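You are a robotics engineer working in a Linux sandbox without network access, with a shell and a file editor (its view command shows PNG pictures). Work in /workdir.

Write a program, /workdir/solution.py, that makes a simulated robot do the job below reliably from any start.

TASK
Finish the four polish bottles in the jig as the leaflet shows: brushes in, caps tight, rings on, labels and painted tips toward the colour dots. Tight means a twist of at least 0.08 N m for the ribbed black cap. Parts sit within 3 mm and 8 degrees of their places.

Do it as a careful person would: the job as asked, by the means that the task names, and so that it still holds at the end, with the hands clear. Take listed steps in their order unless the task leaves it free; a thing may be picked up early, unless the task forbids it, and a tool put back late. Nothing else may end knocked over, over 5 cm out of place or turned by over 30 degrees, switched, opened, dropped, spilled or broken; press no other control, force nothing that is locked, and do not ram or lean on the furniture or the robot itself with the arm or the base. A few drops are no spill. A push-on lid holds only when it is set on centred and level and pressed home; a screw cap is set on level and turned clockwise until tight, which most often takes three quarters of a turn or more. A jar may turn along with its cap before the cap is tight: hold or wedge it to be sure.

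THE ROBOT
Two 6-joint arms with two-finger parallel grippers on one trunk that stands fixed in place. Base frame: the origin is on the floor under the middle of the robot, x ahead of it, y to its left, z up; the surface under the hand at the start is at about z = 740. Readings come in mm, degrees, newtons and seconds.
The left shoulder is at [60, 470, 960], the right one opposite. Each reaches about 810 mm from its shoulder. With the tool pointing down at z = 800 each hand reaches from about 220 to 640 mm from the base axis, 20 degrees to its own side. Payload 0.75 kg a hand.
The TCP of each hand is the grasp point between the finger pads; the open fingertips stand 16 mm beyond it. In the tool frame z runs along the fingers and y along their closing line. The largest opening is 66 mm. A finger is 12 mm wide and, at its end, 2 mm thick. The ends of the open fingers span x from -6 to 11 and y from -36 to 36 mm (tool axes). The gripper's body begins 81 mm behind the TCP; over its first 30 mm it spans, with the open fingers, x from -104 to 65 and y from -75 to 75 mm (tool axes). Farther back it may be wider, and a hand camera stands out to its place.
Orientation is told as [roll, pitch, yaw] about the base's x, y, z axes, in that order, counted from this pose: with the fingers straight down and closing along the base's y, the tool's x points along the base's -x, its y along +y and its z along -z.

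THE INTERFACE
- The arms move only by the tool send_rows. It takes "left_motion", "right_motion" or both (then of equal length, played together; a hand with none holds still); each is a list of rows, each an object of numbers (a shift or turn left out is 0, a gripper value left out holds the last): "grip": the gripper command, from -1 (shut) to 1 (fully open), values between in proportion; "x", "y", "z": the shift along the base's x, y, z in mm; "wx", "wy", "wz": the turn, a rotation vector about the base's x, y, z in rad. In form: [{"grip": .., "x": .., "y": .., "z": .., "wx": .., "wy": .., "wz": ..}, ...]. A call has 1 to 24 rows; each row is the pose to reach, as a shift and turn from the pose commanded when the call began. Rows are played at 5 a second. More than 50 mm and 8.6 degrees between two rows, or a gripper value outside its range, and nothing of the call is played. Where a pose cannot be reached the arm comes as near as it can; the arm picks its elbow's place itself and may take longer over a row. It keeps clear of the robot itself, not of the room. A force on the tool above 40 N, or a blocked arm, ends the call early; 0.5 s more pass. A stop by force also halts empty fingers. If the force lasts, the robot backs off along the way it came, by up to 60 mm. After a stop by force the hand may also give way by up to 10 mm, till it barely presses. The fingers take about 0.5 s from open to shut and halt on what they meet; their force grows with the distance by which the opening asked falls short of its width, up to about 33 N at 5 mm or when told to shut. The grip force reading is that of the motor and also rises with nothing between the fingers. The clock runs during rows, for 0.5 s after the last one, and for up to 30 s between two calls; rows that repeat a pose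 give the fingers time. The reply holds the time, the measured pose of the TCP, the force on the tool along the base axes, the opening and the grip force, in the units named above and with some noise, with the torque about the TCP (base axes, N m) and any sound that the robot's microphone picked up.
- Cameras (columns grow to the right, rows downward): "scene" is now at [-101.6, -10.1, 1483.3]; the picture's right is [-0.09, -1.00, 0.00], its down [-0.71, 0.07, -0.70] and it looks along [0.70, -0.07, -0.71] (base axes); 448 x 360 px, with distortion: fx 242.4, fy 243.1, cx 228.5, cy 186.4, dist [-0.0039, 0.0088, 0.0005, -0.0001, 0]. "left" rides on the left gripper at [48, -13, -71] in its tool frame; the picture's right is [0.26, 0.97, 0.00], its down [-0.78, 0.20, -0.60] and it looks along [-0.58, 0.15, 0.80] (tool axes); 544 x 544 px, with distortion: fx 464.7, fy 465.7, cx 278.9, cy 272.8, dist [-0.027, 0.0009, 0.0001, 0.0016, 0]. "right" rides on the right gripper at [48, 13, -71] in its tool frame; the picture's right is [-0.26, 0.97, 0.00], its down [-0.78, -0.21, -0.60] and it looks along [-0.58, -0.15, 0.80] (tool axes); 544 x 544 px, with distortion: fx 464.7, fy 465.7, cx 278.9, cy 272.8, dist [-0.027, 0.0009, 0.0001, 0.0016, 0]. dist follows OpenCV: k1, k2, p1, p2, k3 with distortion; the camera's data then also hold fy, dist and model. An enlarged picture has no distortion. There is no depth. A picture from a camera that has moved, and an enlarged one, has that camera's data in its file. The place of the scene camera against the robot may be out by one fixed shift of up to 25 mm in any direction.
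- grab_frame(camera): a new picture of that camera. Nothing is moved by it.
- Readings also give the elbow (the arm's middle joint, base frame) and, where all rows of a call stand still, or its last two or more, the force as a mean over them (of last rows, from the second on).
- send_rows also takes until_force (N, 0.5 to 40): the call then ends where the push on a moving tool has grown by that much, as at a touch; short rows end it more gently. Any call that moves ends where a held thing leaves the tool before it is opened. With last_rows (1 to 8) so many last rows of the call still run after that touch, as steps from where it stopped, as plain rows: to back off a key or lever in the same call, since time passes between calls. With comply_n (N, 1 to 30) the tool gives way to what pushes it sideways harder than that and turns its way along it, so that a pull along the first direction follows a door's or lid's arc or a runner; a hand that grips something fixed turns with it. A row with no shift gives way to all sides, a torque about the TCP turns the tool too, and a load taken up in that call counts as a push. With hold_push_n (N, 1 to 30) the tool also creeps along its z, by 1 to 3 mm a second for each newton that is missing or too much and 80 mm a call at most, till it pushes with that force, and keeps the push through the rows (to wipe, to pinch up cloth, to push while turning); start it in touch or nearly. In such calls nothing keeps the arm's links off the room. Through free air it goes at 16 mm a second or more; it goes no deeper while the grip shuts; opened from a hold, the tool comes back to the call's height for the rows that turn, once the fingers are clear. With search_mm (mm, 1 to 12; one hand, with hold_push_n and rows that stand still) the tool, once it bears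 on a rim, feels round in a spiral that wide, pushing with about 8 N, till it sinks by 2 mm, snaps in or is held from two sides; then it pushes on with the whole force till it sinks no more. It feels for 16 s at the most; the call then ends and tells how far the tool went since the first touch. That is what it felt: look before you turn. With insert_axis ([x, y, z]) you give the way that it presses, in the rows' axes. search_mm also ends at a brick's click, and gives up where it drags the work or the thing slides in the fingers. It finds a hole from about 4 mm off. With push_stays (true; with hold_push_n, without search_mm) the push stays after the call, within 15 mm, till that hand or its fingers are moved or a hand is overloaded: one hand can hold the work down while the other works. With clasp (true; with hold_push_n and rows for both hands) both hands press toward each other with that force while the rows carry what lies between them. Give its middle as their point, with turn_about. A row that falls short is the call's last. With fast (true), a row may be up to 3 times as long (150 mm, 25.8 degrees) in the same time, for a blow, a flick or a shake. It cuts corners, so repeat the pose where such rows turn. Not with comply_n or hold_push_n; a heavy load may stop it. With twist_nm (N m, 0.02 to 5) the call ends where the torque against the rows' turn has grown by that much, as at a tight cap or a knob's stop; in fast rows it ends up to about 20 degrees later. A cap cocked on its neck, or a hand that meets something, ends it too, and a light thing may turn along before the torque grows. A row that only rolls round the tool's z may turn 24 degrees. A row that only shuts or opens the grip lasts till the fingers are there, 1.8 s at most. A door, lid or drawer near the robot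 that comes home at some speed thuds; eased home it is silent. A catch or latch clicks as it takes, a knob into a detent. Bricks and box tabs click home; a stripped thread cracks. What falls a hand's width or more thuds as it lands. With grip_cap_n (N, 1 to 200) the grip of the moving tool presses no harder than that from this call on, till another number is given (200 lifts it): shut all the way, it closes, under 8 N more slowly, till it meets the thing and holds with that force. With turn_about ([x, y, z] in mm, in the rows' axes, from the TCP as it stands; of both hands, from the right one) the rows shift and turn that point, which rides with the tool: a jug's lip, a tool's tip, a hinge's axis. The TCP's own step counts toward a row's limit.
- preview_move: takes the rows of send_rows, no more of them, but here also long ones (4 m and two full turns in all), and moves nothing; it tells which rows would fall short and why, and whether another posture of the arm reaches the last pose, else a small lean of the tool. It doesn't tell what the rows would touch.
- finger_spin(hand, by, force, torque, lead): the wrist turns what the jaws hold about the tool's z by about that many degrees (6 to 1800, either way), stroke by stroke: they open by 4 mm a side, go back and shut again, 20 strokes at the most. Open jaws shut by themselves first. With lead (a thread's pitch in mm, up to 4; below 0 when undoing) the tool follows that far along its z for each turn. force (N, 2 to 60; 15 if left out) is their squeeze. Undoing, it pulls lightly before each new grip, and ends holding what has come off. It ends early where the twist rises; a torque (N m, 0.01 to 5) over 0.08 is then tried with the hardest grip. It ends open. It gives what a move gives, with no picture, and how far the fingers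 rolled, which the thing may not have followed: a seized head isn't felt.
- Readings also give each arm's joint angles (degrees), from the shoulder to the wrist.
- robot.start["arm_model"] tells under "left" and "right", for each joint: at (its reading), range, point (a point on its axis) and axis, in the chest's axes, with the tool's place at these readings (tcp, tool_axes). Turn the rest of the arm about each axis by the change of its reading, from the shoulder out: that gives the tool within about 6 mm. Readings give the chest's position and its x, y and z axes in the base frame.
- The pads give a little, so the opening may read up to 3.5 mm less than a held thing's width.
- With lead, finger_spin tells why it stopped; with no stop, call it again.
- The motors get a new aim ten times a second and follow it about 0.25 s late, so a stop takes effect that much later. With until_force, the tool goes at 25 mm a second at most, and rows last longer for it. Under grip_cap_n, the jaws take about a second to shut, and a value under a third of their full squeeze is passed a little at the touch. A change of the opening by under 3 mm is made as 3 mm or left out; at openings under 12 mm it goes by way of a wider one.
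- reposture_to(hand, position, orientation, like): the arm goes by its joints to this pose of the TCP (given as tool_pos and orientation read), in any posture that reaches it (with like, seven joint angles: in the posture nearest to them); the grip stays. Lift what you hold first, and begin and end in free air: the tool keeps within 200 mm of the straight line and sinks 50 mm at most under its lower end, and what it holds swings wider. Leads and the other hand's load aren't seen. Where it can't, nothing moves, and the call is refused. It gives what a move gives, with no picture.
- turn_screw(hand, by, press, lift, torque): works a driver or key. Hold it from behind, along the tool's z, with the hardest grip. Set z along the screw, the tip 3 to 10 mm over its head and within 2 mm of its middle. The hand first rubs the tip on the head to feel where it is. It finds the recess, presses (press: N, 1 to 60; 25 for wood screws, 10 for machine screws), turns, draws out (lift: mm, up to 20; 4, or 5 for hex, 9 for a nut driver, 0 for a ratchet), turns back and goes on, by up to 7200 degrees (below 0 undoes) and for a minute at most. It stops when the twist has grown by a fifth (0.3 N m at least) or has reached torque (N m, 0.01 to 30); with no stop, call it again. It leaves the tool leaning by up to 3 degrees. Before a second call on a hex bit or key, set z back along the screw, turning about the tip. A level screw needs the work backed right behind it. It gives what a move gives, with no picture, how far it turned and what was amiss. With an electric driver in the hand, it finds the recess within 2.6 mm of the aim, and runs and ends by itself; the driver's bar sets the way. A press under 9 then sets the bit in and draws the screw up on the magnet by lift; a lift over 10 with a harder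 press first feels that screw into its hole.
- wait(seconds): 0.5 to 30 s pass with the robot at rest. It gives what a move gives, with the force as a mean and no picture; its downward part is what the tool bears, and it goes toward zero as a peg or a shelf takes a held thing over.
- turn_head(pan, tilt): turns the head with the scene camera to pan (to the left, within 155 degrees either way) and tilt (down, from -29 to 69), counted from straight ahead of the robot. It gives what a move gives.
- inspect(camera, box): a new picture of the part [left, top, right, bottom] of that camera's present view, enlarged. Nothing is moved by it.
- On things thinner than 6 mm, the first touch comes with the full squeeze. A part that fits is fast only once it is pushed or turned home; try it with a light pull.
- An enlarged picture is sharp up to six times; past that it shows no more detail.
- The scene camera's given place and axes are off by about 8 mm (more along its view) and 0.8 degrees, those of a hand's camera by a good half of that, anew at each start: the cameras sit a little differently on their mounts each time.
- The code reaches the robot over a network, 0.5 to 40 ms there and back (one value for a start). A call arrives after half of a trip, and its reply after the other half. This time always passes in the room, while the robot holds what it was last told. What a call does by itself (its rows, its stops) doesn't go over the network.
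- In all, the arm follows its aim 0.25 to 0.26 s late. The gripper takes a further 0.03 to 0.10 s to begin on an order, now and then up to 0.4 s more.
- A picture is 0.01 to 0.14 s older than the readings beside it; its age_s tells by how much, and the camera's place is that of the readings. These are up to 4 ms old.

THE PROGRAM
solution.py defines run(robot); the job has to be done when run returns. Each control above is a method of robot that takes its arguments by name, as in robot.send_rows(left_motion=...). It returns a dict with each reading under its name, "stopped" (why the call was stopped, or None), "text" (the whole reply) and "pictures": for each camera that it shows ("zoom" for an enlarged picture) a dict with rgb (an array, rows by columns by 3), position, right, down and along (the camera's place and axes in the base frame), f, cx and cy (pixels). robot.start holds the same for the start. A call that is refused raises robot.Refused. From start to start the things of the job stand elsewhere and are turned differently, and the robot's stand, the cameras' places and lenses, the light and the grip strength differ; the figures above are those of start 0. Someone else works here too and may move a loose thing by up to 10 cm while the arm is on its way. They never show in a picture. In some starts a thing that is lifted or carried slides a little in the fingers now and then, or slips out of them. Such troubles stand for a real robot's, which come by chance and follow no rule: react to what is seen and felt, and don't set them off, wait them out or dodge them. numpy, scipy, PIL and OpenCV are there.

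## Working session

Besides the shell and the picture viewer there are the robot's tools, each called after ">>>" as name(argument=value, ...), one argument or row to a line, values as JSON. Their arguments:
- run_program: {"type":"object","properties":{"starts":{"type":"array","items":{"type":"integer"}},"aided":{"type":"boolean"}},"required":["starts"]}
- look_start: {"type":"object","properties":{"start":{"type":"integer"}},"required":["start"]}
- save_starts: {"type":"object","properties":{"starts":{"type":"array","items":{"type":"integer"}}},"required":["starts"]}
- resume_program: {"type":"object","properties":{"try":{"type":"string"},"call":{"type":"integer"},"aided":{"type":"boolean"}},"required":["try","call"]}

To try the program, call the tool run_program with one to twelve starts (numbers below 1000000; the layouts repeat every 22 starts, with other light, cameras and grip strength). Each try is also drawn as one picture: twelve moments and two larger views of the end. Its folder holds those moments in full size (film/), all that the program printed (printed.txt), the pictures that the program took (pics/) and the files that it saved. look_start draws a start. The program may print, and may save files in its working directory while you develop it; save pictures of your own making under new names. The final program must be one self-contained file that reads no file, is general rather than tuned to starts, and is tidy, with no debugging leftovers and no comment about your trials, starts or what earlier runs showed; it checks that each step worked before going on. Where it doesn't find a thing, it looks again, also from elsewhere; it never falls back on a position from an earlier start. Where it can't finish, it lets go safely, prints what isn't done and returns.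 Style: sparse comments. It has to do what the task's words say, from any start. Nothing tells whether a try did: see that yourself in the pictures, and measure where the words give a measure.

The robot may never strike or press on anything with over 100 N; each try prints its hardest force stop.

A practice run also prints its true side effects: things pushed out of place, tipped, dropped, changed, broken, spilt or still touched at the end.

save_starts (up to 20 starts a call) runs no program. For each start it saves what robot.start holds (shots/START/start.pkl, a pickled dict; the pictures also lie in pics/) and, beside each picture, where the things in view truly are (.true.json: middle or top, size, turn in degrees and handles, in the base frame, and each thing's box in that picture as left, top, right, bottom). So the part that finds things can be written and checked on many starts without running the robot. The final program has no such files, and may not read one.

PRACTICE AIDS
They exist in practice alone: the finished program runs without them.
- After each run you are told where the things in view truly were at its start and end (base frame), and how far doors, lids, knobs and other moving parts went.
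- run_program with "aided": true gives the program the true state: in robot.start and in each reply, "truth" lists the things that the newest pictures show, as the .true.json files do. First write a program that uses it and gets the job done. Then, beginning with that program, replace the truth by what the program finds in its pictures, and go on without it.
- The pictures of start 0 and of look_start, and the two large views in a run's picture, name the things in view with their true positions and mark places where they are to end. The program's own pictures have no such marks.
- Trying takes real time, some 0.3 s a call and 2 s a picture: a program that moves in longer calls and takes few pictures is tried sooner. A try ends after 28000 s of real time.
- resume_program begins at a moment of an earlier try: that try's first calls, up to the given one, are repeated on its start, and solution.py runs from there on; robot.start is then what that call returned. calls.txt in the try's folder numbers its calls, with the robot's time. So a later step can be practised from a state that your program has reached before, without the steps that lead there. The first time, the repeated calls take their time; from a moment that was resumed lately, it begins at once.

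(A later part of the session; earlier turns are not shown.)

```bash
cd /workdir && cat src/45_grasps.py && cat dev/common.py && cat dev/mc.py
```

```text
# ------------------------------------------------------------------ grasps

TILTS = np.arange(-135, 136, 9)
HOVER = 50.0
STAND_OFF = pose(Z * -45)


def pinches(shape, closings, width, holds):
    """Tool poses in the thing's frame for each closing line and each (contact, depth, cost)."""
    axes = np.array([turn(y * tilt) @ np.stack([np.cross(y, z), y, z], 1)
                     for y in closings for z in [X if abs(y[2]) > 0.5 else -Z]
                     for tilt in (around(9) if abs(y[2]) > 0.5 else TILTS)])
    found = []
    for contact, depth, cost in holds:
        tools = poses_from(np.array(contact) - axes @ (PAD[0], 0, depth), axes)
        points = carried(tools, finger_points(width + 1.5))
        clear = np.min([solid.distance(points).min(1) for solid in shape.solids], 0) > 0
        found.append((tools[clear], np.full(clear.sum(), width), np.full(clear.sum(), float(cost))))
    return found


@functools.cache
def grasps(kind):
    """Tool poses in the part's frame, the widths that they hold and how much they are to be avoided."""
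    def level(*azimuths):
        return [turn(Z * azimuth) @ X for azimuth in azimuths]

    if kind == "bottle":
        shape = bottle(None)
        found = (pinches(shape, level(*around(90)), 28.0, [(Z * 3, 9.5, 0), (Z * -3, 8, 0.2), (Z * 5, 12, 0.6)])
                 + pinches(shape, level(*around(15)), 12.4, [(Z * 18.5, 12, 2.0)])
                 + pinches(shape, (Z, -Z), 48.0, [(Z * 0, 9, 1.0)]))
    elif kind == "cap":
        found = (pinches(CAP, level(*around(15)), 19.8, [(Z * 5, 7, 0), (Z * 2, 11, 0.3)])
                 + pinches(CAP, (Z, -Z), 36.0, [(Z * 0, 10, 1.0)]))
        for tools, _, costs in found:
            costs += 1.5 * (angle(tools[:, :3, :3] @ (LENS - PAD), Z) < 10)  # seen end on, its tilt would not show
    elif kind == "ring":
        found = []
        for azimuth in range(-48, 49, 12):
            skew = abs(azimuth) / 70
            holds = [(Z * 0, 12.7, skew), (Z * 1.5, 13, skew + 0.5), (Z * 2.5, 14, skew + 1.2)]
            found += pinches(ring(None), level(azimuth, azimuth + 180), 28.0, holds)
        found += pinches(ring(None), (Y, -Y), 50.6, [((0, -11.3, 4), 10.5, 5.0)])
    else:
        found = pinches(BRUSH, level(*around(15)), 9.0, [(Z * 20.5, 11.5, 0), (Z * 21.5, 13, 0.4), (Z * 21, 14.5, 1.5)])
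        for tools, _, costs in found:
            costs += 3.5 * (tools[:, 2, 0] > 0.2)  # the head would hide the stem from the hand's camera
    return tuple(np.concatenate(column) for column in zip(*found))


def hand_points(opening):
    return np.vstack([finger_points(opening), HAND_BODY])


def hull(points):
    return points[ConvexHull(points).vertices]


def hemmed(tools, costs, bodies):
    """The costs of tool poses, raised where the back of the hand comes near something."""
    ok = np.isfinite(costs)
    spare = room(tools[ok], HAND_BODY[::3], bodies, 20)
    costs[ok] += np.where(spare < 6, np.inf, 2 * ramp(spare, 20, 6))
    return costs


def strain(arm, tools, rise=25.0):
    """How awkward tool poses are; infinite if they, or those somewhat above, are out of reach."""
    q, above = arm.joints(tools), arm.joints(shifted(tools, Z * np.array(rise)[..., None]))
    spare = np.minimum(q - JOINT_LOW, JOINT_HIGH - q)
    tilt = angle(tools[..., :3, 2], -Z)
    cost = (ramp(spare, 15, 0).sum(-1) + 2 * ramp(above[..., 2], 38, 24) + (tilt / 50) ** 2
            + ramp(tools[..., 2, 0], 0, -0.7) + np.abs(q[..., 5]) / 400 + np.abs(q[..., 3]) / 90)
    ok = within_limits(q) & within_limits(above) & (tilt < 75)
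    ok[ok] = (tools[ok][:, 2, :3] @ hull(hand_points(20)).T).min(1) + tools[ok][:, 2, 3] > TABLE + 1
    return np.where(ok, cost, np.inf)


def blindness(arm, tools):
    """How badly the hand's camera looks down on what the fingers hold."""
    slant = angle(tools[..., :3, :3] @ (arm.mount()[:3, 3] - PAD), Z)
    return np.where(slant > 62, np.inf, 2 * ramp(slant, 42, 62))


def crowding(tool, width, bodies, back):
    """The best opening for coming to a pose from that far back, and how tight it is; infinite if it hits."""
    best = (np.inf, None)
    poses = np.array([tool] + [shifted(tool, Z * 5 + back * share) for share in (0, 0.3, 0.6, 1)])
    for extra in (16, 8):
        opening = min(width + extra, 66)
        d = distances(carried(poses, hand_points(opening)), bodies, 12)
        if d.min() > 0.5:
            fine = len(finger_points(opening))
            cost = 1.5 * ramp(d[1:, :fine].min(), 5.5, 0) + 2 * ramp(d[:, fine:].min(), 12, 0) + 0.8 * (extra < 10)
            best = min(best, (cost, opening), key=lambda option: option[0])
            if cost < 0.8:
                break
    return best


def resting(part, spot, R):
    T = pose((*spot, 0), R)
    return shifted(T, Z * (TABLE - apply(T, part.shape.points)[:, 2].min()))


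def stages(part, spots):
    """Poses in which a part can be put down for a new grasp."""
    kinds = [np.eye(3)] * (part.kind != "brush")
    if part.kind == "cap" and part.T[2, 2] < -0.7:
        kinds.append(turn(X * 180))
    if part.kind == "brush" or (part.kind != "ring" and part.T[2, 2] < 0.7):
        lowest = min(range(4), key=lambda k: quarter(part.T, k)[2, 0])
        kinds.append(turn(Y * 90) @ turn(Z * -90 * lowest))
    return np.array([resting(part, spot, turn(Z * yaw) @ R) for spot in spots for R in kinds for yaw in around(18)])


class Move:
    """One grasp and the pose to which it carries the part."""

    def __init__(self, arm, reach, grasp, width, opening, target, final, cost):
        self.arm, self.reach, self.grasp, self.width, self.opening = arm, reach, grasp, width, opening
        self.target, self.final, self.cost = target, final, cost


def plan_move(arm, part, goals, spots, bodies, rise, slant=0.0, direct=True):
    """The first move of the cheapest way to one of the goals, or None. The grasp may be askew by the slant."""
    tools, widths, flaws = grasps(part.kind)
    if max(part.tries, part.grasped) > 3:  # after failures, other directions get their turn
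        flaws = flaws + 1 + np.sin(tools[:, :3, 2] @ np.random.default_rng(part.tries + part.grasped).normal(0, 3, 3))
    askew = [np.eye(4)] if not slant else [inv(part.T) @ moved(part.T, np.r_[0, 0, 0, axis * slant])
                                           for axis in (X, -X, Y, -Y, Z, -Z)]
    targets = np.concatenate([goals, stages(part, spots).reshape(-1, 4, 4)])
    final = np.arange(len(targets)) < len(goals)
    poses = targets[:, None] @ tools
    heights, weights = np.where(final, HOVER, 25)[:, None], np.where(final, 1.5, 0.7)[:, None]
    placing = hemmed(poses, weights * strain(arm, poses, heights), bodies)
    placing[final] += blindness(arm, poses[final])
    onward = np.where(final, 0, np.inf)
    for _ in range(2):
        onward[~final] = (placing[~final] + flaws + (placing + onward[:, None]).min(0)).min(1) + 2.5
    if not direct:
        onward[final] = np.inf
    placing = placing + onward[:, None]
    poses = part.T @ np.array(askew)[:, None] @ tools
    picking = np.where(within_limits(arm.joints(poses @ STAND_OFF)), strain(arm, poses, rise) + flaws, np.inf)
    total = picking + placing.min(0)
    best = None
    for variant, i in zip(*np.unravel_index(np.argsort(total, axis=None)[:500], total.shape)):
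        if total[variant, i] >= (best.cost if best else np.inf):
            break
        reach = askew[variant] @ tools[i]
        tool = part.T @ reach
        tight, opening = crowding(tool, widths[i] + slant / 3, bodies, -tool[:3, 2] * 40)
        for k in np.argsort(placing[:, i])[:6 * (opening is not None)]:
            cost = picking[variant, i] + tight + placing[k, i]
            if cost < (best.cost if best else np.inf):
                cost += crowding(targets[k] @ tools[i], widths[i] - 6, bodies, Z * 40)[0]
            if cost < (best.cost if best else np.inf):
                best = Move(arm, reach, tools[i], widths[i], opening, targets[k], final[k], cost)
    return best


# ------------------------------------------------------- drawing the jig near

SHOULDERS = np.array([(60, 470), (60, -470)])
JIG_RIM = np.vstack([grid(np.linspace(-150, 150, 9), (-33, 33)), grid((-150, 150), (0,))])


def plane(states, points):
    """Points of the jig for states of x, y and yaw in radians."""
    c, s = np.cos(states[..., None, 2]), np.sin(states[..., None, 2])
    x, y = points[..., 0], points[..., 1]
    return np.stack([c * x - s * y, s * x + c * y], -1) + states[..., None, :2]


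def state_of(T):
    return np.r_[T[:2, 3], np.radians(heading(T[:3, 0]))]


def remoteness(states):
    """By how many millimetres the jig misses a place where the arms can work upright over all its pockets."""
    pockets = plane(states, POCKETS)
    reach = norm(pockets[..., None, :] - SHOULDERS)
    return (np.maximum(reach.min(-1).max(-1) - 555, 0) + np.maximum(reach.max((-1, -2)) - 645, 0)
            + np.maximum(305 - pockets[..., 0].min(-1), 0))


def dragged(states, pins, ends, spin_radius, steps=10):
    """The states through which the jig slides while a pin in it is drawn straight to a point."""
    track = []
    for left in range(steps, 0, -1):
        arm = plane(states, pins[:, None])[:, 0] - states[:, :2]
        step = (ends - states[:, :2] - arm) / left
        shift = ((spin_radius ** 2 * step + arm * np.sum(arm * step, 1, keepdims=True))
                 / (spin_radius ** 2 + np.sum(arm ** 2, 1, keepdims=True)))
        states = states + np.c_[shift, (arm[:, 0] * shift[:, 1] - arm[:, 1] * shift[:, 0]) / spin_radius ** 2]
        track.append(states)
    return np.array(track)


def plan_pull(T, slots, bodies):
    """The first of the pulls that bring the jig near: the arm's number, the pocket and where it is drawn to."""
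    taken = np.ones((300, 400), np.uint8)
    for body in bodies:
        for solid in body.shape.solids:
            stamp(taken, (apply(body.T, solid.points)[:, 1::-1] + (600, 0)) / 3, 0)
    free = cv2.distanceTransform(taken, cv2.DIST_L2, 3) * 3

    def clearance(states):
        cells = np.int32((plane(states, JIG_RIM) + (0, 600)) / 3 + 0.5)
        return free[np.clip(cells[..., 0], 0, 299), np.clip(cells[..., 1], 0, 399)].min(-1)

    steps = np.vstack([circle(length, 0, 24) for length in (30, 55, 85, 120, 160, 200)])[:, :2]
    states, spent, firsts, best = state_of(T)[None], np.zeros(1), None, (np.inf, None)
    for _ in range(4):
        parent, slot, step = np.int32(grid(range(len(states)), slots, range(len(steps)))).T
        starts = plane(states[parent], POCKETS[slot, None])[:, 0]
        ends = starts + steps[step]
        reach = np.maximum(*(norm(points[:, None] - SHOULDERS) for points in (starts, ends)))
        keep = (reach.min(1) < 650) & (starts[:, 0] > 222) & (ends[:, 0] > 250) & (ends[:, 0] < 580)
        parent, slot, step, ends, reach = (column[keep] for column in (parent, slot, step, ends, reach))
        tracks = np.array([dragged(states[parent], POCKETS[slot], ends, radius) for radius in (80, 110)])
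        squeeze = np.maximum(np.minimum(clearance(states)[parent], 18) - clearance(tracks), 0).mean(1).max(0)
        spent = (spent[parent] + 12 + 0.04 * norm(steps[step]) + 12 * squeeze + 0.3 * np.maximum(reach.min(1) - 600, 0)
                 + 40 * np.abs(tracks[0, -1, :, 2] - tracks[1, -1, :, 2]))
        firsts = np.c_[reach.argmin(1), slot, ends] if firsts is None else firsts[parent]
        states = tracks[:, -1].mean(0)
        total = spent + 1.5 * remoteness(states)
        _, distinct = np.unique(np.round(states[np.argsort(total)] / (35, 35, 0.3)), axis=0, return_index=True)
        beam = np.argsort(total)[np.sort(distinct)[:30]]
        if not len(beam):
            break
        best = min(best, (total[beam[0]], firsts[beam[0]]), key=lambda option: option[0])
        states, spent, firsts = states[beam], spent[beam], firsts[beam]
    if best[1] is None:
        raise Trouble("the jig is out of reach")
    return int(best[1][0]), int(best[1][1]), best[1][2:]
import sys,glob,pickle,json,os,time
sys.path.insert(0,'/workdir/dev')
def source(upto=89):
    return ''.join(open(f).read() for f in sorted(glob.glob('/workdir/src/[0-9]*.py')) if int(os.path.basename(f)[:2])<=upto)
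for _f in sorted(glob.glob('/workdir/src/[0-9]*.py')):
    if int(os.path.basename(_f)[:2])<=89: exec(compile(open(_f).read().replace('self.poses = [moved(self.T, slip) for slip in slips]','self.poses = [moved(self.T, slip) for slip in slips]; self.points, self.source, self.good = points, source, good'),_f,'exec'))
np.set_printoptions(precision=2,suppress=True,linewidth=200)
def canvas(v,sc=1): return cv2.resize(np.uint8(np.clip(v.image,0,255)),None,fx=sc,fy=sc,interpolation=cv2.INTER_CUBIC)
def dots_on(im,uv,col=(255,0,0),sc=1,r=1.0):
    for p in uv:
        if np.all(np.abs(p)<5000): cv2.circle(im,(int(((p[0]+.5)*sc-.5)*16),int(((p[1]+.5)*sc-.5)*16)),int(16*r),col,-1,cv2.LINE_AA,4)
    return im
def fit_on(im,v,f,sc=1,k=0):
    if f.count:
        m=f.source==k;uv=v.project(f.points[m]);g=f.good[m];dots_on(im,uv[g>.6],(0,255,0),sc);dots_on(im,uv[(g<=.6)&(g>.3)],(255,255,0),sc);dots_on(im,uv[g<=.3],(255,0,0),sc)
    return im
def text_on(im,t,y=14): cv2.putText(im,t,(3,y),0,.45,(0,0,0),3);cv2.putText(im,t,(3,y),0,.45,(255,255,0),1);return im
def show(ims,nc=2,out='/workdir/m1.png',sc=1):
    h=max(i.shape[0] for i in ims);w=max(i.shape[1] for i in ims)
    W=np.zeros((h*((len(ims)+nc-1)//nc),w*nc,3),np.uint8)
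    for k,i in enumerate(ims): W[(k//nc)*h:(k//nc)*h+i.shape[0],(k%nc)*w:(k%nc)*w+i.shape[1]]=i
    if sc!=1: W=cv2.resize(W,None,fx=sc,fy=sc,interpolation=cv2.INTER_AREA)
    cv2.imwrite(out,W[...,::-1])
def load(run):
    d=glob.glob(f'/workdir/runs/{run}')[0];L=pickle.load(open(d+'/log.pkl','rb'))
    fs=sorted(glob.glob(d+'/pics/*_zoom.png'),key=lambda f:int(os.path.basename(f).split('_')[0]))
    for v,f in zip(L['views'],fs[len(fs)-len(L['views'])==1:]): v['file']=f
    for v in L['views']: v['wb']=v['balance'] if 'balance' in v else _wb(d,v['cam'])
    return L
import functools
@functools.cache
def _wb(d,cam): return white_balance(cv2.imread(f'{d}/pics/000_{cam}.png')[...,::-1])
def view_of(v):
    w=View(cv2.imread(v['file'])[...,::-1]*v['wb'],v['f'],v['c'],v['T'],[Body(fingers(v['opening']),v['tool'])] if v['cam']!='scene' else [],4 if v['cam']=='scene' else 1.5);w.meta=v;return w

def state(run,n):
    class U(pickle.Unpickler):
        def persistent_load(s,k): return None if k in('robot','none') else globals()[k]
    return U(open(glob.glob(f'/workdir/runs/{run}')[0]+f'/state_{n}.pkl','rb')).load()
def replay(L,i,sc=1):
    """The picture with the edge points of all the fits that were made first on it."""
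    v=L['views'][i];w=view_of(v);im=canvas(w,sc);t=[]
    for name,uv,g,score in v.get('fits',[]):
        dots_on(im,uv[g>.6],(0,255,0),sc);dots_on(im,uv[(g<=.6)&(g>.3)],(255,255,0),sc);dots_on(im,uv[g<=.3],(255,0,0),sc);t.append(f'{name[:4]} {score:.2f}')
    return text_on(im,f"{i} {v['tag']} "+' '.join(t))
def relocate(B,L,part,ids):
    """Runs locate on logged pictures."""
    it=iter(ids)
    def watch(*a,**k):
        try: return view_of(L['views'][next(it)])
        except StopIteration: return view_of(L['views'][ids[-1]])
    B.watch=watch
    d=detect
    def det(*a,**k):
        f=d(*a,**k); print('   detect',f and round(f.score,2),f and np.round(f.scores,2)); return f
    globals()['detect']=det
    try: B.locate(part)
    except Trouble as t: print(t)
    finally: globals()['detect']=d
    print(part.colour,part.kind,part.at,'tilt %.0f'%angle(part.T[:3,2],Z),part.oriented)
def refix(B):
    B.fixtures=[STAND]; B.find_board=lambda s,side:B.boards[side<0]; B.head.look=lambda *a:None
    g=globals(); r=g['racked_brushes']; keep=list(B.parts); g['racked_brushes']=lambda *a:[]
    B.find_boards(); g['racked_brushes']=r; B.parts=keep
def told(B,m,part): return f'{m.arm.name} final {m.final} cost {m.cost:.1f} w {m.width} open {m.opening:.0f} tilt {angle((part.T@m.reach)[:3,2],-Z):.0f}/{angle((m.target@m.grasp)[:3,2],-Z):.0f} q {m.arm.joints(part.T@m.reach)} {m.arm.joints(m.target@m.grasp)}'
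exec(open('/workdir/dev/common.py').read())
kind=sys.argv[1]; N=int(sys.argv[2]); rng=np.random.default_rng(int(sys.argv[3]) if len(sys.argv)>3 else 1)
B=state('037_start10',441); B.doubted=[]
B.parts=[p for p in B.parts if p.slot is not None and (kind!='bottle') or p.racked]
B.boards[0].T=flat(576,310,748,0); B.boards[1].T=flat(576,-245,748,0); refix(B)
for a in B.arms: a.errors*=0
shape=shape_of(kind,1); board=B.boards[kind in('cap','brush')]
def settle_z(T):
    for z in np.arange(800,740,-.5):
        P=apply(shifted(T,Z*(z-T[2,3])),shape.surface)
        d=distances(P,[board],30)
        if d.min()<.3: return shifted(T,Z*(z-T[2,3])),P,d
def draw():
    while True:
        mode=rng.choice(['flat','lean'])
        c=board.at[:2]+rng.uniform(-1,1,2)*(165,125)
        if mode=='flat':
            R=turn(Z*rng.uniform(0,360))@turn(Y*(0 if kind=='ring' else 90*(rng.random()<.75)))
        else:
            e=rng.integers(4); n=[X,-X,Y,-Y][e]; half=(135,75 if kind in('ring','bottle') else 70)
            c=board.at[:2]+rng.uniform(-1,1,2)*half; c[e//2]=board.at[e//2]+n[e//2]*(half[e//2]+rng.uniform(0,14))
            R=turn(np.cross(Z,n)*rng.uniform(12,38))@turn(Z*rng.uniform(0,360))@turn(Y*(0 if kind=='ring' else 90*(kind!='bottle' or rng.random()<.5)))
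        T,P,d=settle_z(pose((*c,780),R))
        if T[2,3]>775: continue
        if distances(P,B.fixtures,30,-np.inf).min()<-3: continue
        low=P[:,2].min()
        if mode=='flat' and (low<741 or floor_at(T[:3,3],[board])>741) or mode=='lean' and low<741.5 and distances(P,[board],30,-np.inf).min()<1.5: return mode,T
bad=0;costs=[];t=time.time()
for i in range(N):
    mode,T=draw(); p=Part(shape,T); p.oriented=True; B.parts.append(p)
    try: m=B.plan(p,1); costs.append(m.cost)
    except Trouble: bad+=1; print('NO',mode,T[:3,3].round(),'x',T[:3,0],'y',T[:3,1],'z',T[:3,2])
    B.parts.remove(p)
print(kind,'bad',bad,'of',N,'cost',np.percentile(costs,[50,90,100]),'time',(time.time()-t)/N)
```

```bash
cd /workdir && cat src/50_bench.py
```

```text
# -------------------------------------------------------- looking and moving

class Part(Body):
    """A thing to be placed. It is oriented once its label or its open end is known."""

    def __init__(self, shape, T):
        super().__init__(shape, T)
        self.kind, self.colour = shape.name, shape.tone
        self.located, self.oriented = False, self.kind in ("ring", "brush")
        self.slot, self.done, self.tries, self.grasped, self.views = None, False, 0, 0, []

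    @property
    def racked(self):
        return self.kind == "brush" and self.slot is None and self.T[2, 2] > 0.9


AREA = Shape("area", [Solid(lathe((120, 0), (120, 10)))])


def shape_of(kind, slot):
    return {"bottle": bottle(COLOURS[slot]), "ring": ring(COLOURS[slot]), "cap": CAP, "brush": BRUSH}[kind]


class Bench:
    """The robot, what it knows of the things on the table, and how it gets about."""

    def __init__(self, robot):
        self.robot = robot
        self.head = Head(robot)
        self.arms = self.left, self.right = Arm(robot, "left"), Arm(robot, "right")
        self.calibration = Calibration([self.head, *self.arms])
        self.jig, self.boards, self.parts, self.fixtures = None, [], [], [STAND]
        self.limits = np.array([(200, -450), (790, 540)], float)
        self.random, self.lost, self.trouble = np.random.default_rng(0), None, None
        self.disproved, self.doubted = [], []

    def supports(self):
        return self.boards + [self.jig] * (self.jig is not None)

    def things(self, *but):
        held = [arm.load for arm in self.arms]
        return [body for body in self.supports() + self.parts if body not in (*but, *held)]

    def obstacles(self, *but):
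        return self.fixtures + self.things(*but)

    def nearer(self, at):
        return min(self.arms, key=lambda arm: norm(at - arm.shoulder))

    # ---- moving

    def riders(self, arm):
        """Points of the hand and its load."""
        load = [apply(arm.held, arm.load.shape.surface)] if arm.load else []
        return np.vstack([hand_points(arm.opening), *load])

    def travel(self, arm, q, hold):
        if not np.isfinite(q).all():
            raise Trouble("out of reach")
        groups = [self.obstacles()] + [[CLUTTER]] * (arm.load is None)
        if not arm.follow(arm.sweep(*route(arm, q, self.riders(arm), groups)), hold=hold):
            raise Trouble(f"the {arm.name} arm was stopped: {arm.stopped}")

    def go(self, arm, q, hold=2):
        self.park(self.right if arm is self.left else self.left, 330)
        self.travel(arm, q, hold)

    def park(self, arm, unless_beyond=np.inf):
        T = pose((300, 450 * arm.side, 930), aim(-10 * arm.side))
        if arm.tool()[1, 3] * arm.side < unless_beyond and norm(arm.miss(T)) > 30:
            self.travel(arm, arm.joints(T), 0)

    def overlook(self, at, span):
        """A picture by the scene camera with the arms out of the way."""
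        for arm in self.arms:
            self.park(arm)
        return self.head.look(np.array(at, float), span)

    def watch(self, arm, body, earlier=(), wanted=None, slant=42, distances=(170, 220, 280)):
        """Looks at a thing from a new side, if possible from one of the wanted directions."""
        q, poses, eyes = (np.concatenate(column) for column in
                          zip(*[viewpoints(arm, body.at, distance) for distance in distances]))
        toward = unit(eyes - body.at)
        cost = np.abs(angle(toward, Z) - slant) / 25 + norm(eyes - body.at) / 200 + norm(q - arm.q) / 250
        cost += ramp(q[:, 2], 36, 24) + 0.3 * self.random.random(len(cost))
        for view in earlier:
            cost += 2 * ramp(angle(toward, view.eye - body.at), 55, 10)
        if wanted is not None:
            cost += 3 * ramp((toward @ wanted.T).max(1), 0.6, 0.2)
        order = np.argsort(cost)[:600]
        order = order[room(poses[order], hand_points(66), self.obstacles() + [CLUTTER], 15) > 12][:60]
        if not len(order):
            raise Trouble(f"no view of the {body.shape.name}")
        points = apply(body.T, body.shape.surface[::7])
        best = min(order, key=lambda i: cost[i] + 4 * hidden(eyes[i], points, self.things(body)).mean())
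        if arm.opening < 60:
            arm.set_opening(66, 1)
        self.go(arm, q[best])
        return arm.look(body.at, body.shape.radius + 35)

    def scan(self, at):
        return self.watch(self.nearer(at), Body(AREA, pose(at)), distances=(300,))

    # ---- landmarks

    def find_jig(self, near=None):
        """Looks for the jig with the scene camera and, failing that, with the hands' cameras."""
        places = [near] * (near is not None) + [(520, 40), (350, 0), (520, 200), (520, -150)]
        last = self.jig.T if self.jig else None
        filled = [part.slot for part in self.parts if part.kind == "bottle" and part.slot is not None]
        for count, at in enumerate(places + [(260, 0), (260, -150), (260, 150), (420, 0)] * bool(self.jig)):
            at = np.r_[at, JIG_TOP]
            view = self.overlook(at, 190) if count < len(places) else self.scan(at)
            for T in [spot_jig(view)] + [last, spot_jig(view, filled=filled)] * bool(filled):
                if T is not None:
                    self.jig = self.jig or Body(JIG, T)
                    self.put_jig(T)
                    self.calibration.mark(self.jig)
                    if self.sight_jig(self.head.look(self.jig.at, 165) if count < len(places) else view, learn=True):
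                        return
            if last is not None:
                self.put_jig(last)
        raise Trouble("the jig is not in sight")

    def put_jig(self, T):
        self.jig.T = flat(*T[:2, 3], JIG_TOP, heading(T[:3, 0]))
        for part in self.parts:
            if part.slot is not None:
                part.T = self.jig.T @ part.seat

    def sight_jig(self, view, hiding=(), learn=False):
        """The fit of the jig in a picture, or None. It goes into the calibration or else into the jig's pose."""
        cov = view.camera.doubt(view.q, self.jig.at) + spread(6, 6, 1.5, 0.1, 0.1, 2)
        others = self.things(self.jig) + list(hiding)
        fit = max((Fit([view], JIG, self.jig.T, cov, others, reach, start) for start, reach in
                   ((spot_jig(view, self.jig.T, cov), 2.5), (None, 6), (None, 14))), key=lambda fit: fit.score)
        if fit.score < (0.6 if fit.count >= 40 else 0.75) or fit.count < 20:
            return None
        if learn:
            self.calibration.add(view, fit, self.jig)
        self.put_jig(self.jig.T if learn else fit.T)
        return fit

    def sight_fingers(self, arm):
        """Finds how the camera sits on the hand from where the fingers show."""
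        def worth(fit):
            points, normals, _ = outline(view, fit.shape, fit.T)
            return fit.score - sample(view.tone("black"), (view.project(points) + 5 * normals)[None]).mean()

        arm.set_opening(50)
        view = arm.look()
        shape, tool = view.screens.pop().shape, arm.tool()
        fits = [Fit([view], shape, tool, spread(6, 6, 6, 0.5, 0.5, 0.5), (), 3.5, tool @ pose(d))
                for d in grid(*[range(-12, 13, 6)] * 3)]
        fit = max((fit for fit in fits if fit.score > 0.85), key=worth, default=None)
        if fit and fit.score > 0.92:
            self.calibration.add(view, fit)
            arm.sighted = True
        arm.set_opening(66, 1)

    def calibrate(self, arm, count):
        """Looks at the jig, each time from where the arm's pose is least certain."""
        if arm.opening < 60:
            arm.set_opening(66, 1)
        for _ in range(2 * count + 1):
            options = []
            for along, distance in ((-50, 170), (50, 170), (0, 240)):
                at = apply(self.jig.T, (along, 0, 0))
                q, poses, eyes = viewpoints(arm, at, distance)
                across = np.abs(poses[:, :3, 1] @ self.jig.T[:3, 0])
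                keep = np.flatnonzero((across < 0.75) & (eyes[:, 2] > at[2] + 0.55 * distance))
                keep = self.random.permutation(keep)[:60]
                keep = keep[room(poses[keep], hand_points(66), self.obstacles() + [CLUTTER]) > 28]
                options += [(np.linalg.slogdet(arm.doubt(q[i], at))[1] - norm(q[i] - arm.q) / 150, q[i]) for i in keep]
            if not options:
                break
            self.go(arm, max(options, key=lambda option: option[0])[1])
            if not arm.sighted:
                self.sight_fingers(arm)
            count -= bool(self.sight_jig(arm.look(), learn=True))
            if count <= 0 and arm.sighted:
                break
        if count > 0:
            raise Trouble(f"the {arm.name} hand gets no good view of the jig")

    def find_board(self, shape, side):
        last = next((board for board in self.boards if board.shape is shape), None)
        if last:
            fit = Fit([self.overlook(last.at, 160)], shape, last.T, spread(4, 4, 2, 0.3, 0.3, 1), [self.jig], 3)
            if fit.score > 0.45 and norm(gap(fit.T, last.T)) < 8:
                return last
        for at, span in (((580, 290 * side), 200), ((520, 250 * side), 260), ((640, 330 * side), 260)):
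            fit = spot_board(self.overlook((*at, TABLE), span), shape, [self.jig], last)
            if fit:
                view = self.head.look(fit.T[:3, 3], 160)
                fit = Fit([view], shape, fit.T, spread(8, 8, 4, 0.5, 0.5, 2), [self.jig], 5)
                board = Body(shape, flat(*fit.T[:2, 3], TABLE + 8, heading(fit.T[:3, 0])))
                self.calibration.mark(board)
                self.calibration.add(view, fit, board)
                return board
        if not last:
            raise Trouble("a board is not in sight")
        return last

    def find_boards(self):
        """Finds the two boards and, from them, the leaflet behind, the other job to the right and the wall."""
        self.boards = [self.find_board(BOTTLE_BOARD, 1), self.find_board(BRUSH_BOARD, -1)]
        rack = self.boards[1]
        self.parts = [part for part in self.parts if not part.racked]
        self.parts += [Part(BRUSH, pose(at)) for at in racked_brushes(self.head.look(rack.at, 160), rack.T)]
        if len(self.fixtures) == 1:
            (back, left), right = self.boards[0].at[:2] + (164, 30), rack.at[1] - 205
            leaflet = np.vstack([grid((x, 950), (-700, left), [z]) for x, z in ((back, TABLE), (back + 130, 1000))])
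            self.fixtures += [Body(Shape("fixture", [Solid(leaflet)]), np.eye(4)),
                              fixture((200, 800), (-700, right - 15), (700, 830)),
                              fixture((-200, 950), (left + 285, 900), (700, 1400))]
            self.limits = np.array([(120, right), (back + 40, left + 260)])

    def sight_boards(self, view):
        """Corrects the boards, and the loose things around them, by the edges in a close picture."""
        for board in self.boards:
            fit = max((Fit([view], board.shape, board.T, spread(5, 5, 1, 0.2, 0.2, 1), self.things(board), reach)
                       for reach in (4, 10)), key=lambda fit: fit.score)
            if fit.score > 0.6 and fit.count >= 14:
                change = flat(*fit.T[:2, 3], board.at[2], heading(fit.T[:3, 0])) @ inv(board.T)
                near = [part for part in self.parts if part.slot is None and norm(part.at - board.at) < 200]
                for body in near + [board]:
                    body.T = change @ body.T

    # ---- parts

    def seek(self, view, shape, most):
        """Adds things of that shape where the picture has patches of its tone that nothing known accounts for."""
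        tried, found = [], []
        thick = int(10 * view.scale(view.on_level(view.size / 2, TABLE))) if shape is CAP else 1
        tone, least, largest, span = ("black", 12, 130, 0) if shape is BRUSH else (shape.tone, 110, 5000, 24)
        for _ in range(most):
            known = [apply(body.T, solid.points) for body in self.parts for solid in body.shape.solids
                     if tone in (solid.tone, "black")]
            known += [apply(self.jig.T, mark.points) for mark in JIG.marks[1:]]
            uv, area = view.blobs(tone, 12, known, thick)
            places = view.on_level(uv, TABLE + 18)
            size = area / view.scale(places) ** 2
            inside = np.all((places[:, :2] > self.limits[0]) & (places[:, :2] < self.limits[1]), 1)
            for place in places[inside & (size > least) & (size < largest)]:
                if all(norm(place - other) > 4 for other, _ in tried):
                    tried.append((place, detect([view], shape, place, span, self.things(), self.supports())))
            fits = [fit for _, fit in tried if fit and fit.score > 0.5 and fit.count > 25
                    and all(norm(fit.T[:3, 3] - part.at) > 15 for part in self.parts + self.disproved
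                            if (part.kind, part.colour) == (shape.name, shape.tone))]
            if not fits:
                break
            found.append(Part(shape, max(fits, key=lambda fit: fit.score).T))
            self.parts.append(found[-1])
        return found

    def missing(self, kind=None):
        """Shapes of the things not yet found, with their numbers."""
        wanted = [(shape_of(kind, slot), 1) for kind in ("bottle", "ring") for slot in range(4)]
        wanted += [(CAP, 4), (BRUSH, 4)]
        counts = [(shape, count - sum((part.kind, part.colour) == (shape.name, shape.tone) for part in self.parts))
                  for shape, count in wanted]
        return [(shape, count) for shape, count in counts if count > 0 and kind in (None, shape.name)]

    def survey(self, kind=None):
        """Looks over the table till all the things, or those of one kind, are found."""
        self.find_boards()
        left, right = (board.at[:2] for board in self.boards)
        tiles = [left, right - (40, 20), (560, 30), (340, -230), (340, 270), (320, 20), (660, -260), (600, 430)]
        for at in [self.lost] * (self.lost is not None) + tiles:
            wanted = self.missing(kind)
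            view = wanted and self.overlook((*at, TABLE + 15), 165)
            for shape, count in wanted:
                self.seek(view, shape, count)
        for board, kinds in zip(self.boards, (("bottle", "ring"), ("cap",))):
            wanted = [(shape, count) for shape, count in self.missing(kind) if shape.name in kinds]
            view = wanted and self.scan(board.at)
            for shape, count in wanted:
                self.seek(view, shape, count)

    def search(self, kind):
        """Looks for things of one kind with the hands' cameras, first around the place where one was lost."""
        places = grid((230, 370, 510, 650), range(-350, 491, 140), [TABLE + 10])
        if self.lost is not None:
            places = np.vstack([np.r_[self.lost, TABLE + 10], places[np.argsort(norm(places[:, :2] - self.lost))]])
        wanted = self.missing(kind)
        for at in places:
            view = self.scan(at)
            if any([self.seek(view, shape, count) for shape, count in wanted]):
                return

    def reconsider(self, kind):
        """Looks once more, also at the places where a close look has found nothing."""
        self.disproved = []
        self.survey(kind)

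    def locate(self, part):
        """Measures a loose part from two or more sides, till its label or its open end is known."""
        arm, shape, views = self.nearer(part.at), part.shape, []
        others, signs, fit = self.things(part), np.zeros(4), None
        for _ in range(4):
            wanted = None
            if not part.oriented and fit:
                wanted = (np.array([-quarter(part.T, k)[:3, 1] for k in range(4) if signs[k] > -0.5])
                          if part.kind == "bottle" else np.outer((-1, 1), part.T[:3, 2]))
                if len(views) >= 2 and wanted[:, 2].max() < -0.5:
                    break
            views.insert(0, self.watch(arm, part, views, wanted))
            self.sight_boards(views[0])
            span = 8 if fit else 16
            fit = (detect_racked(views, part.at, span, self.boards[1]) if part.racked
                   else detect(views, shape, part.at, span, others, self.supports(), [part.T]))
            if not fit or fit.score < 0.4:
                fit = None
                if len(views) >= 2:
                    break
                continue
            if part.racked:
                step = fit.T[:3, 3] - part.at
                for body in [self.boards[1]] + [other for other in self.parts if other.racked]:
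                    body.T = shifted(body.T, step * (1, 1, 0))
            part.T, part.oriented = fit.T, part.kind in ("ring", "brush")
            signs = self.orient(part, views, fit.poses)
            if len(views) >= 2 and part.oriented and fit.score > 0.6:
                break
        if not fit or fit.score < 0.5:
            self.parts.remove(part)
            self.disproved.append(part)
            self.lost = part.at[:2]
            raise Trouble(f"the {part.kind} is not where it was seen")
        part.located, part.views = True, views

    def orient(self, part, views, poses):
        """Turns the part's frame to where the pictures show the label or the open end."""
        others = self.things(part)
        if part.kind == "cap":
            signs = sum(bore_signs(view, T, others) for view, T in zip(views, poses))
            part.oriented = abs(signs[0] - signs[1]) > 0.6
            part.T = turned_over(part.T) if signs[1] > signs[0] + 0.1 else part.T
        elif part.kind == "bottle":
            signs = sum(label_signs(view, T, part.colour, others) for view, T in zip(views, poses))
            best, second = np.sort(signs)[:-3:-1]
            part.oriented = best - second > 0.6 and best > -0.3
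            if part.oriented:
                part.T = quarter(part.T, signs.argmax())
        else:
            return None
        return signs
```

```bash
cd /workdir && sed -n 1,300p src/60_job.py
```

```text
# ----------------------------------------------------------------- the job

STEPS = ("bottle", "brush", "cap", "ring")
TIGHT = 0.08
THREAD = 8.0
SHORTFALLS = {"bottle": 4.0, "brush": 4.0, "cap": 9.0, "ring": 32.0}
SNAGS = {"bottle": (0, 0), "brush": (0, 0), "cap": (3, 10), "ring": (12, 41)}
STROKES = {"bottle": POCKET_DEPTH, "brush": 39.0, "cap": 18.0, "ring": 38.0}
ENDS = {"bottle": -24.0, "brush": -26.0, "cap": -18.0, "ring": -5.0}


def lift_of(part):
    """How far a part has to rise before it is free."""
    return 52.0 if part.racked or (part.kind == "ring" and part.at[2] > JIG_TOP + 12) else 25.0


def leans(part):
    return part.kind == "cap" and 0.2 < abs(part.T[2, 2]) < 0.95


class Job(Bench):
    def prepare(self):
        self.find_jig()
        for arm in self.arms:
            self.calibrate(arm, 3)
        self.survey()

    def bring_jig(self):
        """Draws the jig to where the arms can work upright over it."""
        pulls = 0
        while remoteness(state_of(self.jig.T)) > (20 if pulls else 30) and pulls < 7:
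            slots = [slot for slot in range(4) if all(part.slot != slot for part in self.parts)]
            loose = [body for body in self.things(self.jig) if getattr(body, "slot", None) is None]
            number, slot, end = plan_pull(self.jig.T, slots, loose + [STAND])
            self.pull(self.arms[number], slot, end)
            pulls += 1
        if pulls:
            for arm in self.arms:
                self.calibrate(arm, 3)

    def pull(self, arm, slot, end):
        """Hooks the shut fingers into a pocket and draws it to a point."""
        def hook(at, z):
            out = at - arm.shoulder[:2]
            R = aim(heading(out), np.degrees(np.arcsin(np.clip((norm(out) - 570) / 200, 0, 0.6))))
            return pose(np.r_[at, z] - R @ (PAD[0], 0, 12), R)

        self.go(arm, arm.joints(hook(apply(self.jig.T, POCKETS[slot])[:2], JIG_TOP + 55)))
        seen = self.sight_jig(arm.look())
        if not seen:
            self.find_jig(self.jig.at[:2])
            return self.calibrate(arm, 2)
        start, top = apply(seen.T, POCKETS[slot])[:2], apply(seen.T, POCKETS[slot])[2]
        arm.set_opening(0, 2)
        arm.line(hook(start, top + 22), 12)
        arm.settle(hook(start, top + 12), within=2)
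        arm.line(hook(start, top - 7), 6)
        if arm.miss(hook(start, top - 7))[2] > -6:
            end = end + unit(end - start) * 11
            for at in np.linspace(start, end, int(norm(end - start) / 30) + 2)[1:]:
                step = arm.miss(hook(at, top - 7))
                step[2] = max(0.7 * step[2], min(arm.push() - 8, 0))
                if norm(step[:2]) > 55 or not arm.nudge(step, rows=4):
                    break
            arm.nudge(np.r_[unit(start - end) * 8, 0, 0, 0, 0])
        arm.slack, arm.order = np.zeros(6), arm.nominal(arm.q + sag(arm.q))
        arm.follow(arm.sweep(raised(arm, arm.q, 60)))
        arm.set_opening(66, 0)
        self.find_jig(dragged(state_of(self.jig.T)[None], POCKETS[[slot]], end[None], 95)[-1, 0, :2])

    # ---- taking a part

    def spots(self, arm, part):
        """Free places on the table where the arm can change its grasp."""
        places = grid(range(270, 421, 25), np.arange(190, 431, 25) * arm.side, [TABLE + 4])
        places = places[np.abs(norm((places - arm.shoulder)[:, :2]) - 375) < 45]
        free = distances(places, self.obstacles(part), 95, -np.inf)
        free += 40 * (part.grasped > 2) * self.random.random(len(free))
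        first = free.argmax()
        second = np.argmax(free - 30 * ramp(norm(places - places[first]), 90, 30))
        return places[[first, second], :2]

    def goals(self, kind, slot, base=None):
        """The poses in which a part counts as placed."""
        if base is None:
            base = self.jig.T @ pose(BOTTLE_SEATS[slot])
        yaws = heading(self.jig.T[:3, 0]) + around(15 if kind in ("brush", "cap") else 360)
        return np.array([flat(*base[:2, 3], base[2, 3] + SEATS[kind], yaw) for yaw in yaws])

    def placed(self, kind, slot):
        return next((part for part in self.parts if (part.kind, part.slot) == (kind, slot)), None)

    def plan(self, part, slot, direct=True):
        goals = self.goals(part.kind, slot)
        if not part.oriented:
            goals = np.array([quarter(goals[0], k) for k in range(4)])
        for slant in (0, 10, 20):
            moves = [plan_move(arm, part, goals, self.spots(arm, part), self.obstacles(part), lift_of(part), slant,
                               direct and part.oriented)
                     for arm in self.arms if norm(part.at - arm.shoulder) < 800]
            if any(moves):
                return min(filter(None, moves), key=lambda move: move.cost)
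        part.located = False
        raise Trouble(f"no way to grasp the {part.kind}")

    def faces_front(self, view, part, T):
        """Whether nothing in a picture speaks against the label being on the -y side."""
        signs = label_signs(view, T, part.colour, self.things(part))
        return signs[0] > signs[1:].max() - 0.5

    def grasp(self, part, move):
        arm = move.arm
        stand_off = part.T @ move.reach @ STAND_OFF
        wide = room(stand_off[None], hand_points(66), self.obstacles())[0] > 12
        if abs(arm.opening - (66 if wide else move.opening)) > 3:
            arm.set_opening(66 if wide else move.opening, 1)
        self.go(arm, arm.joints(stand_off))
        view = arm.look(part.at, part.shape.radius + 25)
        level = levelled(part.shape, part.T, 2) is not None
        cov = spread(5, 5, 2.5, *[0.7 if level else 4] * 2, 5)
        fit = max((Fit([view] + part.views, part.shape, part.T, cov, self.things(part), reach) for reach in (2.5, 6)),
                  key=lambda fit: fit.score)
        end_on = part.kind == "cap" and abs(unit(view.eye - part.at) @ part.T[:3, 2]) > 0.96
        if not fit.count or fit.scores[0] < (0.35 if end_on or part.kind == "brush" else 0.5):
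            part.located = False
            raise Trouble(f"the {part.kind} has moved")
        part.T = fit.T
        if part.kind == "bottle" and part.oriented and not self.faces_front(view, part, fit.T):
            part.located = part.oriented = False
            raise Trouble("the label is on another side")
        tool = part.T @ move.reach
        if abs(arm.opening - move.opening) > 3:
            arm.set_opening(move.opening, 1)
        arm.line(tool @ pose(Z * -32), 12, hold=0)
        arm.settle(tool @ pose(Z * -26), onward=tool[:3, 2], within=1.2, tries=3)
        part.located, part.views = False, []
        if not arm.line(tool, 6, free=False):
            raise Trouble("the hand met something")
        for _ in range(2):
            miss = arm.miss(tool)
            if abs(miss[2]) > 1.5 or norm(miss[:2]) > 2.5:
                arm.nudge(np.r_[np.clip(miss[:3], -5, 5) * 0.8, 0, 0, 0])
        before = arm.tool()
        arm.set_opening(0, 3)
        if abs(arm.opening - move.width + 1) > 3.5:
            raise Trouble(f"the fingers missed the {part.kind}")
        arm.load, arm.held = part, inv(move.grasp)
        part.grasped += 1
        arm.held[[0, 2], 3] += apply(inv(before), part.at)[[0, 2]] - inv(move.reach)[[0, 2], 3]

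    def lift(self, arm, height):
        up = arm.tool(raised(arm, arm.q, height))
        if not arm.line(up, 8):
            raise Trouble(f"the {arm.name} arm was stopped: {arm.stopped}")

    def sight_load(self, arm, view, tool=None):
        """Measures how the part sits in the fingers, in which it may have slid or swung."""
        def fit_from(step, reach):
            fit = Fit([view], part.shape, tool @ moved(arm.held, step, PAD), cov, (), reach)
            fit.worth = fit.score * (fit.count >= 28) - 0.05 * any(step) - abs(step[4]) / 500
            return fit

        part, tool = arm.load, arm.tool() if tool is None else tool
        axes = block_diag(tool[:3, :3], tool[:3, :3])
        cov = axes @ spread(3, 0.5, 3, 1.5, 6, 1.5) @ axes.T
        steps = [np.r_[0, 0, 0, Y * swing] for swing in range(-77, 78, 7)]
        steps += [np.r_[x, 0, z, 0, 0, 0] for x, z, _ in circle(7, 0, 6)]
        fit = max([fit_from(np.zeros(6), 2)] + [fit_from(step, 4.5) for step in steps], key=lambda fit: fit.worth)
        if fit.worth < (0.6 if part.kind == "brush" else 0.45):
            return None
        arm.held = inv(tool) @ fit.T
        return fit

    def show_load(self, arm):
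        """Turns the side of the fingers to the scene camera and measures the load in its picture."""
        at = np.array([380, 150 * arm.side, 930])
        tools, sight = poses_from(at, POSTURES), unit(self.head.place(None)[:3, 3] - at) @ POSTURES
        costs = strain(arm, tools) - 6 * np.abs(sight[:, 1]) + 10 * ramp(sight[:, 2], -0.35, -0.6)
        self.go(arm, arm.joints(tools[costs.argmin()]))
        view = self.head.look(at, 70)
        hand = Fit([view], fingers(arm.opening), arm.tool(), spread(4, 4, 4, 0.7, 0.7, 0.7), (), 8)
        view.screens = [Body(hand.shape, hand.T)]
        return hand.score > 0.5 and self.sight_load(arm, view, hand.T)

    # ---- putting it down

    def lower(self, arm, T, point, beyond=2.0, press=6.0):
        """Goes down till a little beyond a pose or till it bears on something; tells how far it fell short."""
        for count in range(24):
            miss, push = arm.miss(T, point), arm.push()
            if miss[2] > beyond or push > press or (push > 2 and arm.force[2] > 14):
                break
            step = min(np.clip(-miss[2] / 2, 2.5, 4 + 2 * count), press + 2 - push) + max(-push, 0) / 2
            if not arm.nudge(np.r_[miss[:2] * 0.5 * (push < 3), -step, miss[3:] * 0.3], point, int(step / 3) + 1):
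                break
        return -arm.miss(T, point)[2]

    def let_go(self, arm):
        part = arm.load
        part.T, arm.load = arm.tool() @ arm.held, None
        arm.nudge(np.r_[0, 0, max(arm.push(), 0) + 3, 0, 0, 0])
        arm.set_opening(arm.opening + 13, 2)
        self.lift(arm, 45)

    def easiest(self, arm, targets):
        """That one of the poses to which the held part is brought most easily."""
        tools = targets @ inv(arm.held)
        costs = strain(arm, tools) + np.minimum(strain(arm, tools, HOVER), 20)
        if np.isinf(costs.min(initial=np.inf)):
            raise Trouble(f"the {arm.load.kind} cannot be put there with this grasp")
        costs += 6 * (arm.load.tries > 0) * self.random.random(len(costs))
        best = np.argsort(costs)[:8]
        tight = [crowding(tool, arm.opening - 5, self.obstacles(), Z * 40)[0] for tool in tools[best]]
        return targets[best[np.argmin(costs[best] / 2 + np.minimum(tight, 9))]]

    def set_down(self, arm, target=None):
        part = arm.load
        if target is None:
            spots, R = self.spots(arm, part), (arm.tool() @ arm.held)[:3, :3]
            targets = stages(part, spots)
            if np.isinf(strain(arm, targets @ inv(arm.held)).min()):
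                targets = np.array([resting(part, spot, turn(Z * yaw) @ R) for spot in spots for yaw in around(18)])
            target = self.easiest(arm, targets)
        self.go(arm, arm.joints(shifted(target @ inv(arm.held), Z * 25)))
        self.sight_load(arm, arm.look())
        tool = target @ inv(arm.held)
        arm.line(shifted(tool, Z * 7))
        self.lower(arm, tool, arm.held[:3, 3], 3, 4)
        self.let_go(arm)
        R = frame_with_z(target[:3, 2] * (1, 1, 0) + X / 10, Z) if part.kind == "brush" else target[:3, :3]
        part.T = resting(part, part.at[:2], R)
        part.located = part.oriented and part.kind != "brush"

    def sight_stack(self, view, slot, hiding=()):
        """The pose that a picture gives to the place of a slot's bottle, or None."""
        seen = self.sight_jig(view, hiding)
        if not seen:
            return None
        base = self.placed("bottle", slot)
        if not base:
            return seen.T @ pose(BOTTLE_SEATS[slot])
        others = self.things(base) + list(hiding)
        fit = Fit([view], base.shape, seen.T @ base.seat, spread(1, 1, 0.3, 0.3, 0.3, 2.5), others, 2.5)
        return fit.T if fit.score > 0.5 else seen.T @ base.seat

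    def outlook(self, arm, gate, slot):
        """Joint angles near a pose at which the slot and enough of the jig show past the fingers and their load."""
        own = np.vstack([circle(r, z, 8, POCKETS[slot]) for r, z in ((15, 20), (6, 32), (20, 0))])
        marks = apply(self.jig.T, np.vstack([own] + [mark.points for mark in JIG.marks]))
        shifts = np.vstack([Z * 8] + [circle(r, z, 8) for r, z in ((22, 12), (44, 18), (44, 45), (70, 45))])
        tools = poses_from(gate[:3, 3] + shifts, gate[:3, :3])
        q, costs = arm.joints(tools), norm(shifts) / 200 + 0.3 * arm.load.tries * self.random.random(len(tools))
        costs += 5 * ramp(room(tools, self.riders(arm), self.obstacles()), 8, 4) + 10 * ~within_limits(q)
        for i, tool in enumerate(tools):
            screens = [Body(fingers(arm.opening), tool), Body(arm.load.shape, tool @ arm.held), STAND]
            shown = np.all(np.abs(arm.pixel(apply(arm.tool() @ inv(tool), marks)) / arm.size - 0.5) < 0.5, 1)
            shown &= ~hidden(apply(tool, arm.mount()[:3, 3]), marks, screens)
            costs[i] += 1 - shown[:len(own)].mean() + ramp(shown[len(own):].sum(), 130, 50)
        return q[costs.argmin()]

    def rock(self, arm, T, point):
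        """Keeps a light push on a part that has snagged and works it sideways till it sinks on."""
        back = unit(arm.miss(T, point)[:2])
        aside = back[::-1] * (1, -1)
        for step in (back * 6, aside * 5, aside * -10, aside * 5 - back * 11, back * 5):
            before = arm.miss(T, point)[2]
            arm.nudge(np.r_[step, arm.push() - 5, 0, 0, 0], point, 3)
            if arm.miss(T, point)[2] > before + 2:
                return True
        return False

    def take_aim(self, arm, slot, above):
        """Brings the held part near its place and measures both; tells the tool pose that seats it."""
        part, shown = arm.load, False
        for _ in range(3):
            held, target = arm.held, self.easiest(arm, self.goals(part.kind, slot))
            self.go(arm, self.outlook(arm, shifted(target @ inv(held), above), slot))
            view = arm.look()
            if not (self.sight_load(arm, view) or shown):
                shown = True
                self.show_load(arm)
            elif norm(gap(arm.held, held)[3:]) < 8:
                load = Body(part.shape, arm.tool() @ arm.held)
                base = self.sight_stack(view, slot, [load])
                if base is None:
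                    raise Trouble("the jig has moved")
                goals = self.goals(part.kind, slot, base)
                return goals[np.argmax(goals[:, :3, 0] @ load.T[:3, 0])] @ inv(arm.held)
        raise Trouble(f"the {part.kind} does not stay put in the fingers")

    def leave(self, arm, slot):
        """Lets go of a part that is in its place."""
        arm.load.slot, arm.load.seat = slot, inv(self.jig.T) @ self.goals(arm.load.kind, slot)[0]
        self.let_go(arm)
        self.put_jig(self.jig.T)

    def twirl(self, arm, slot):
        """Turns a ring on its bottle till its tip points the right way."""
```

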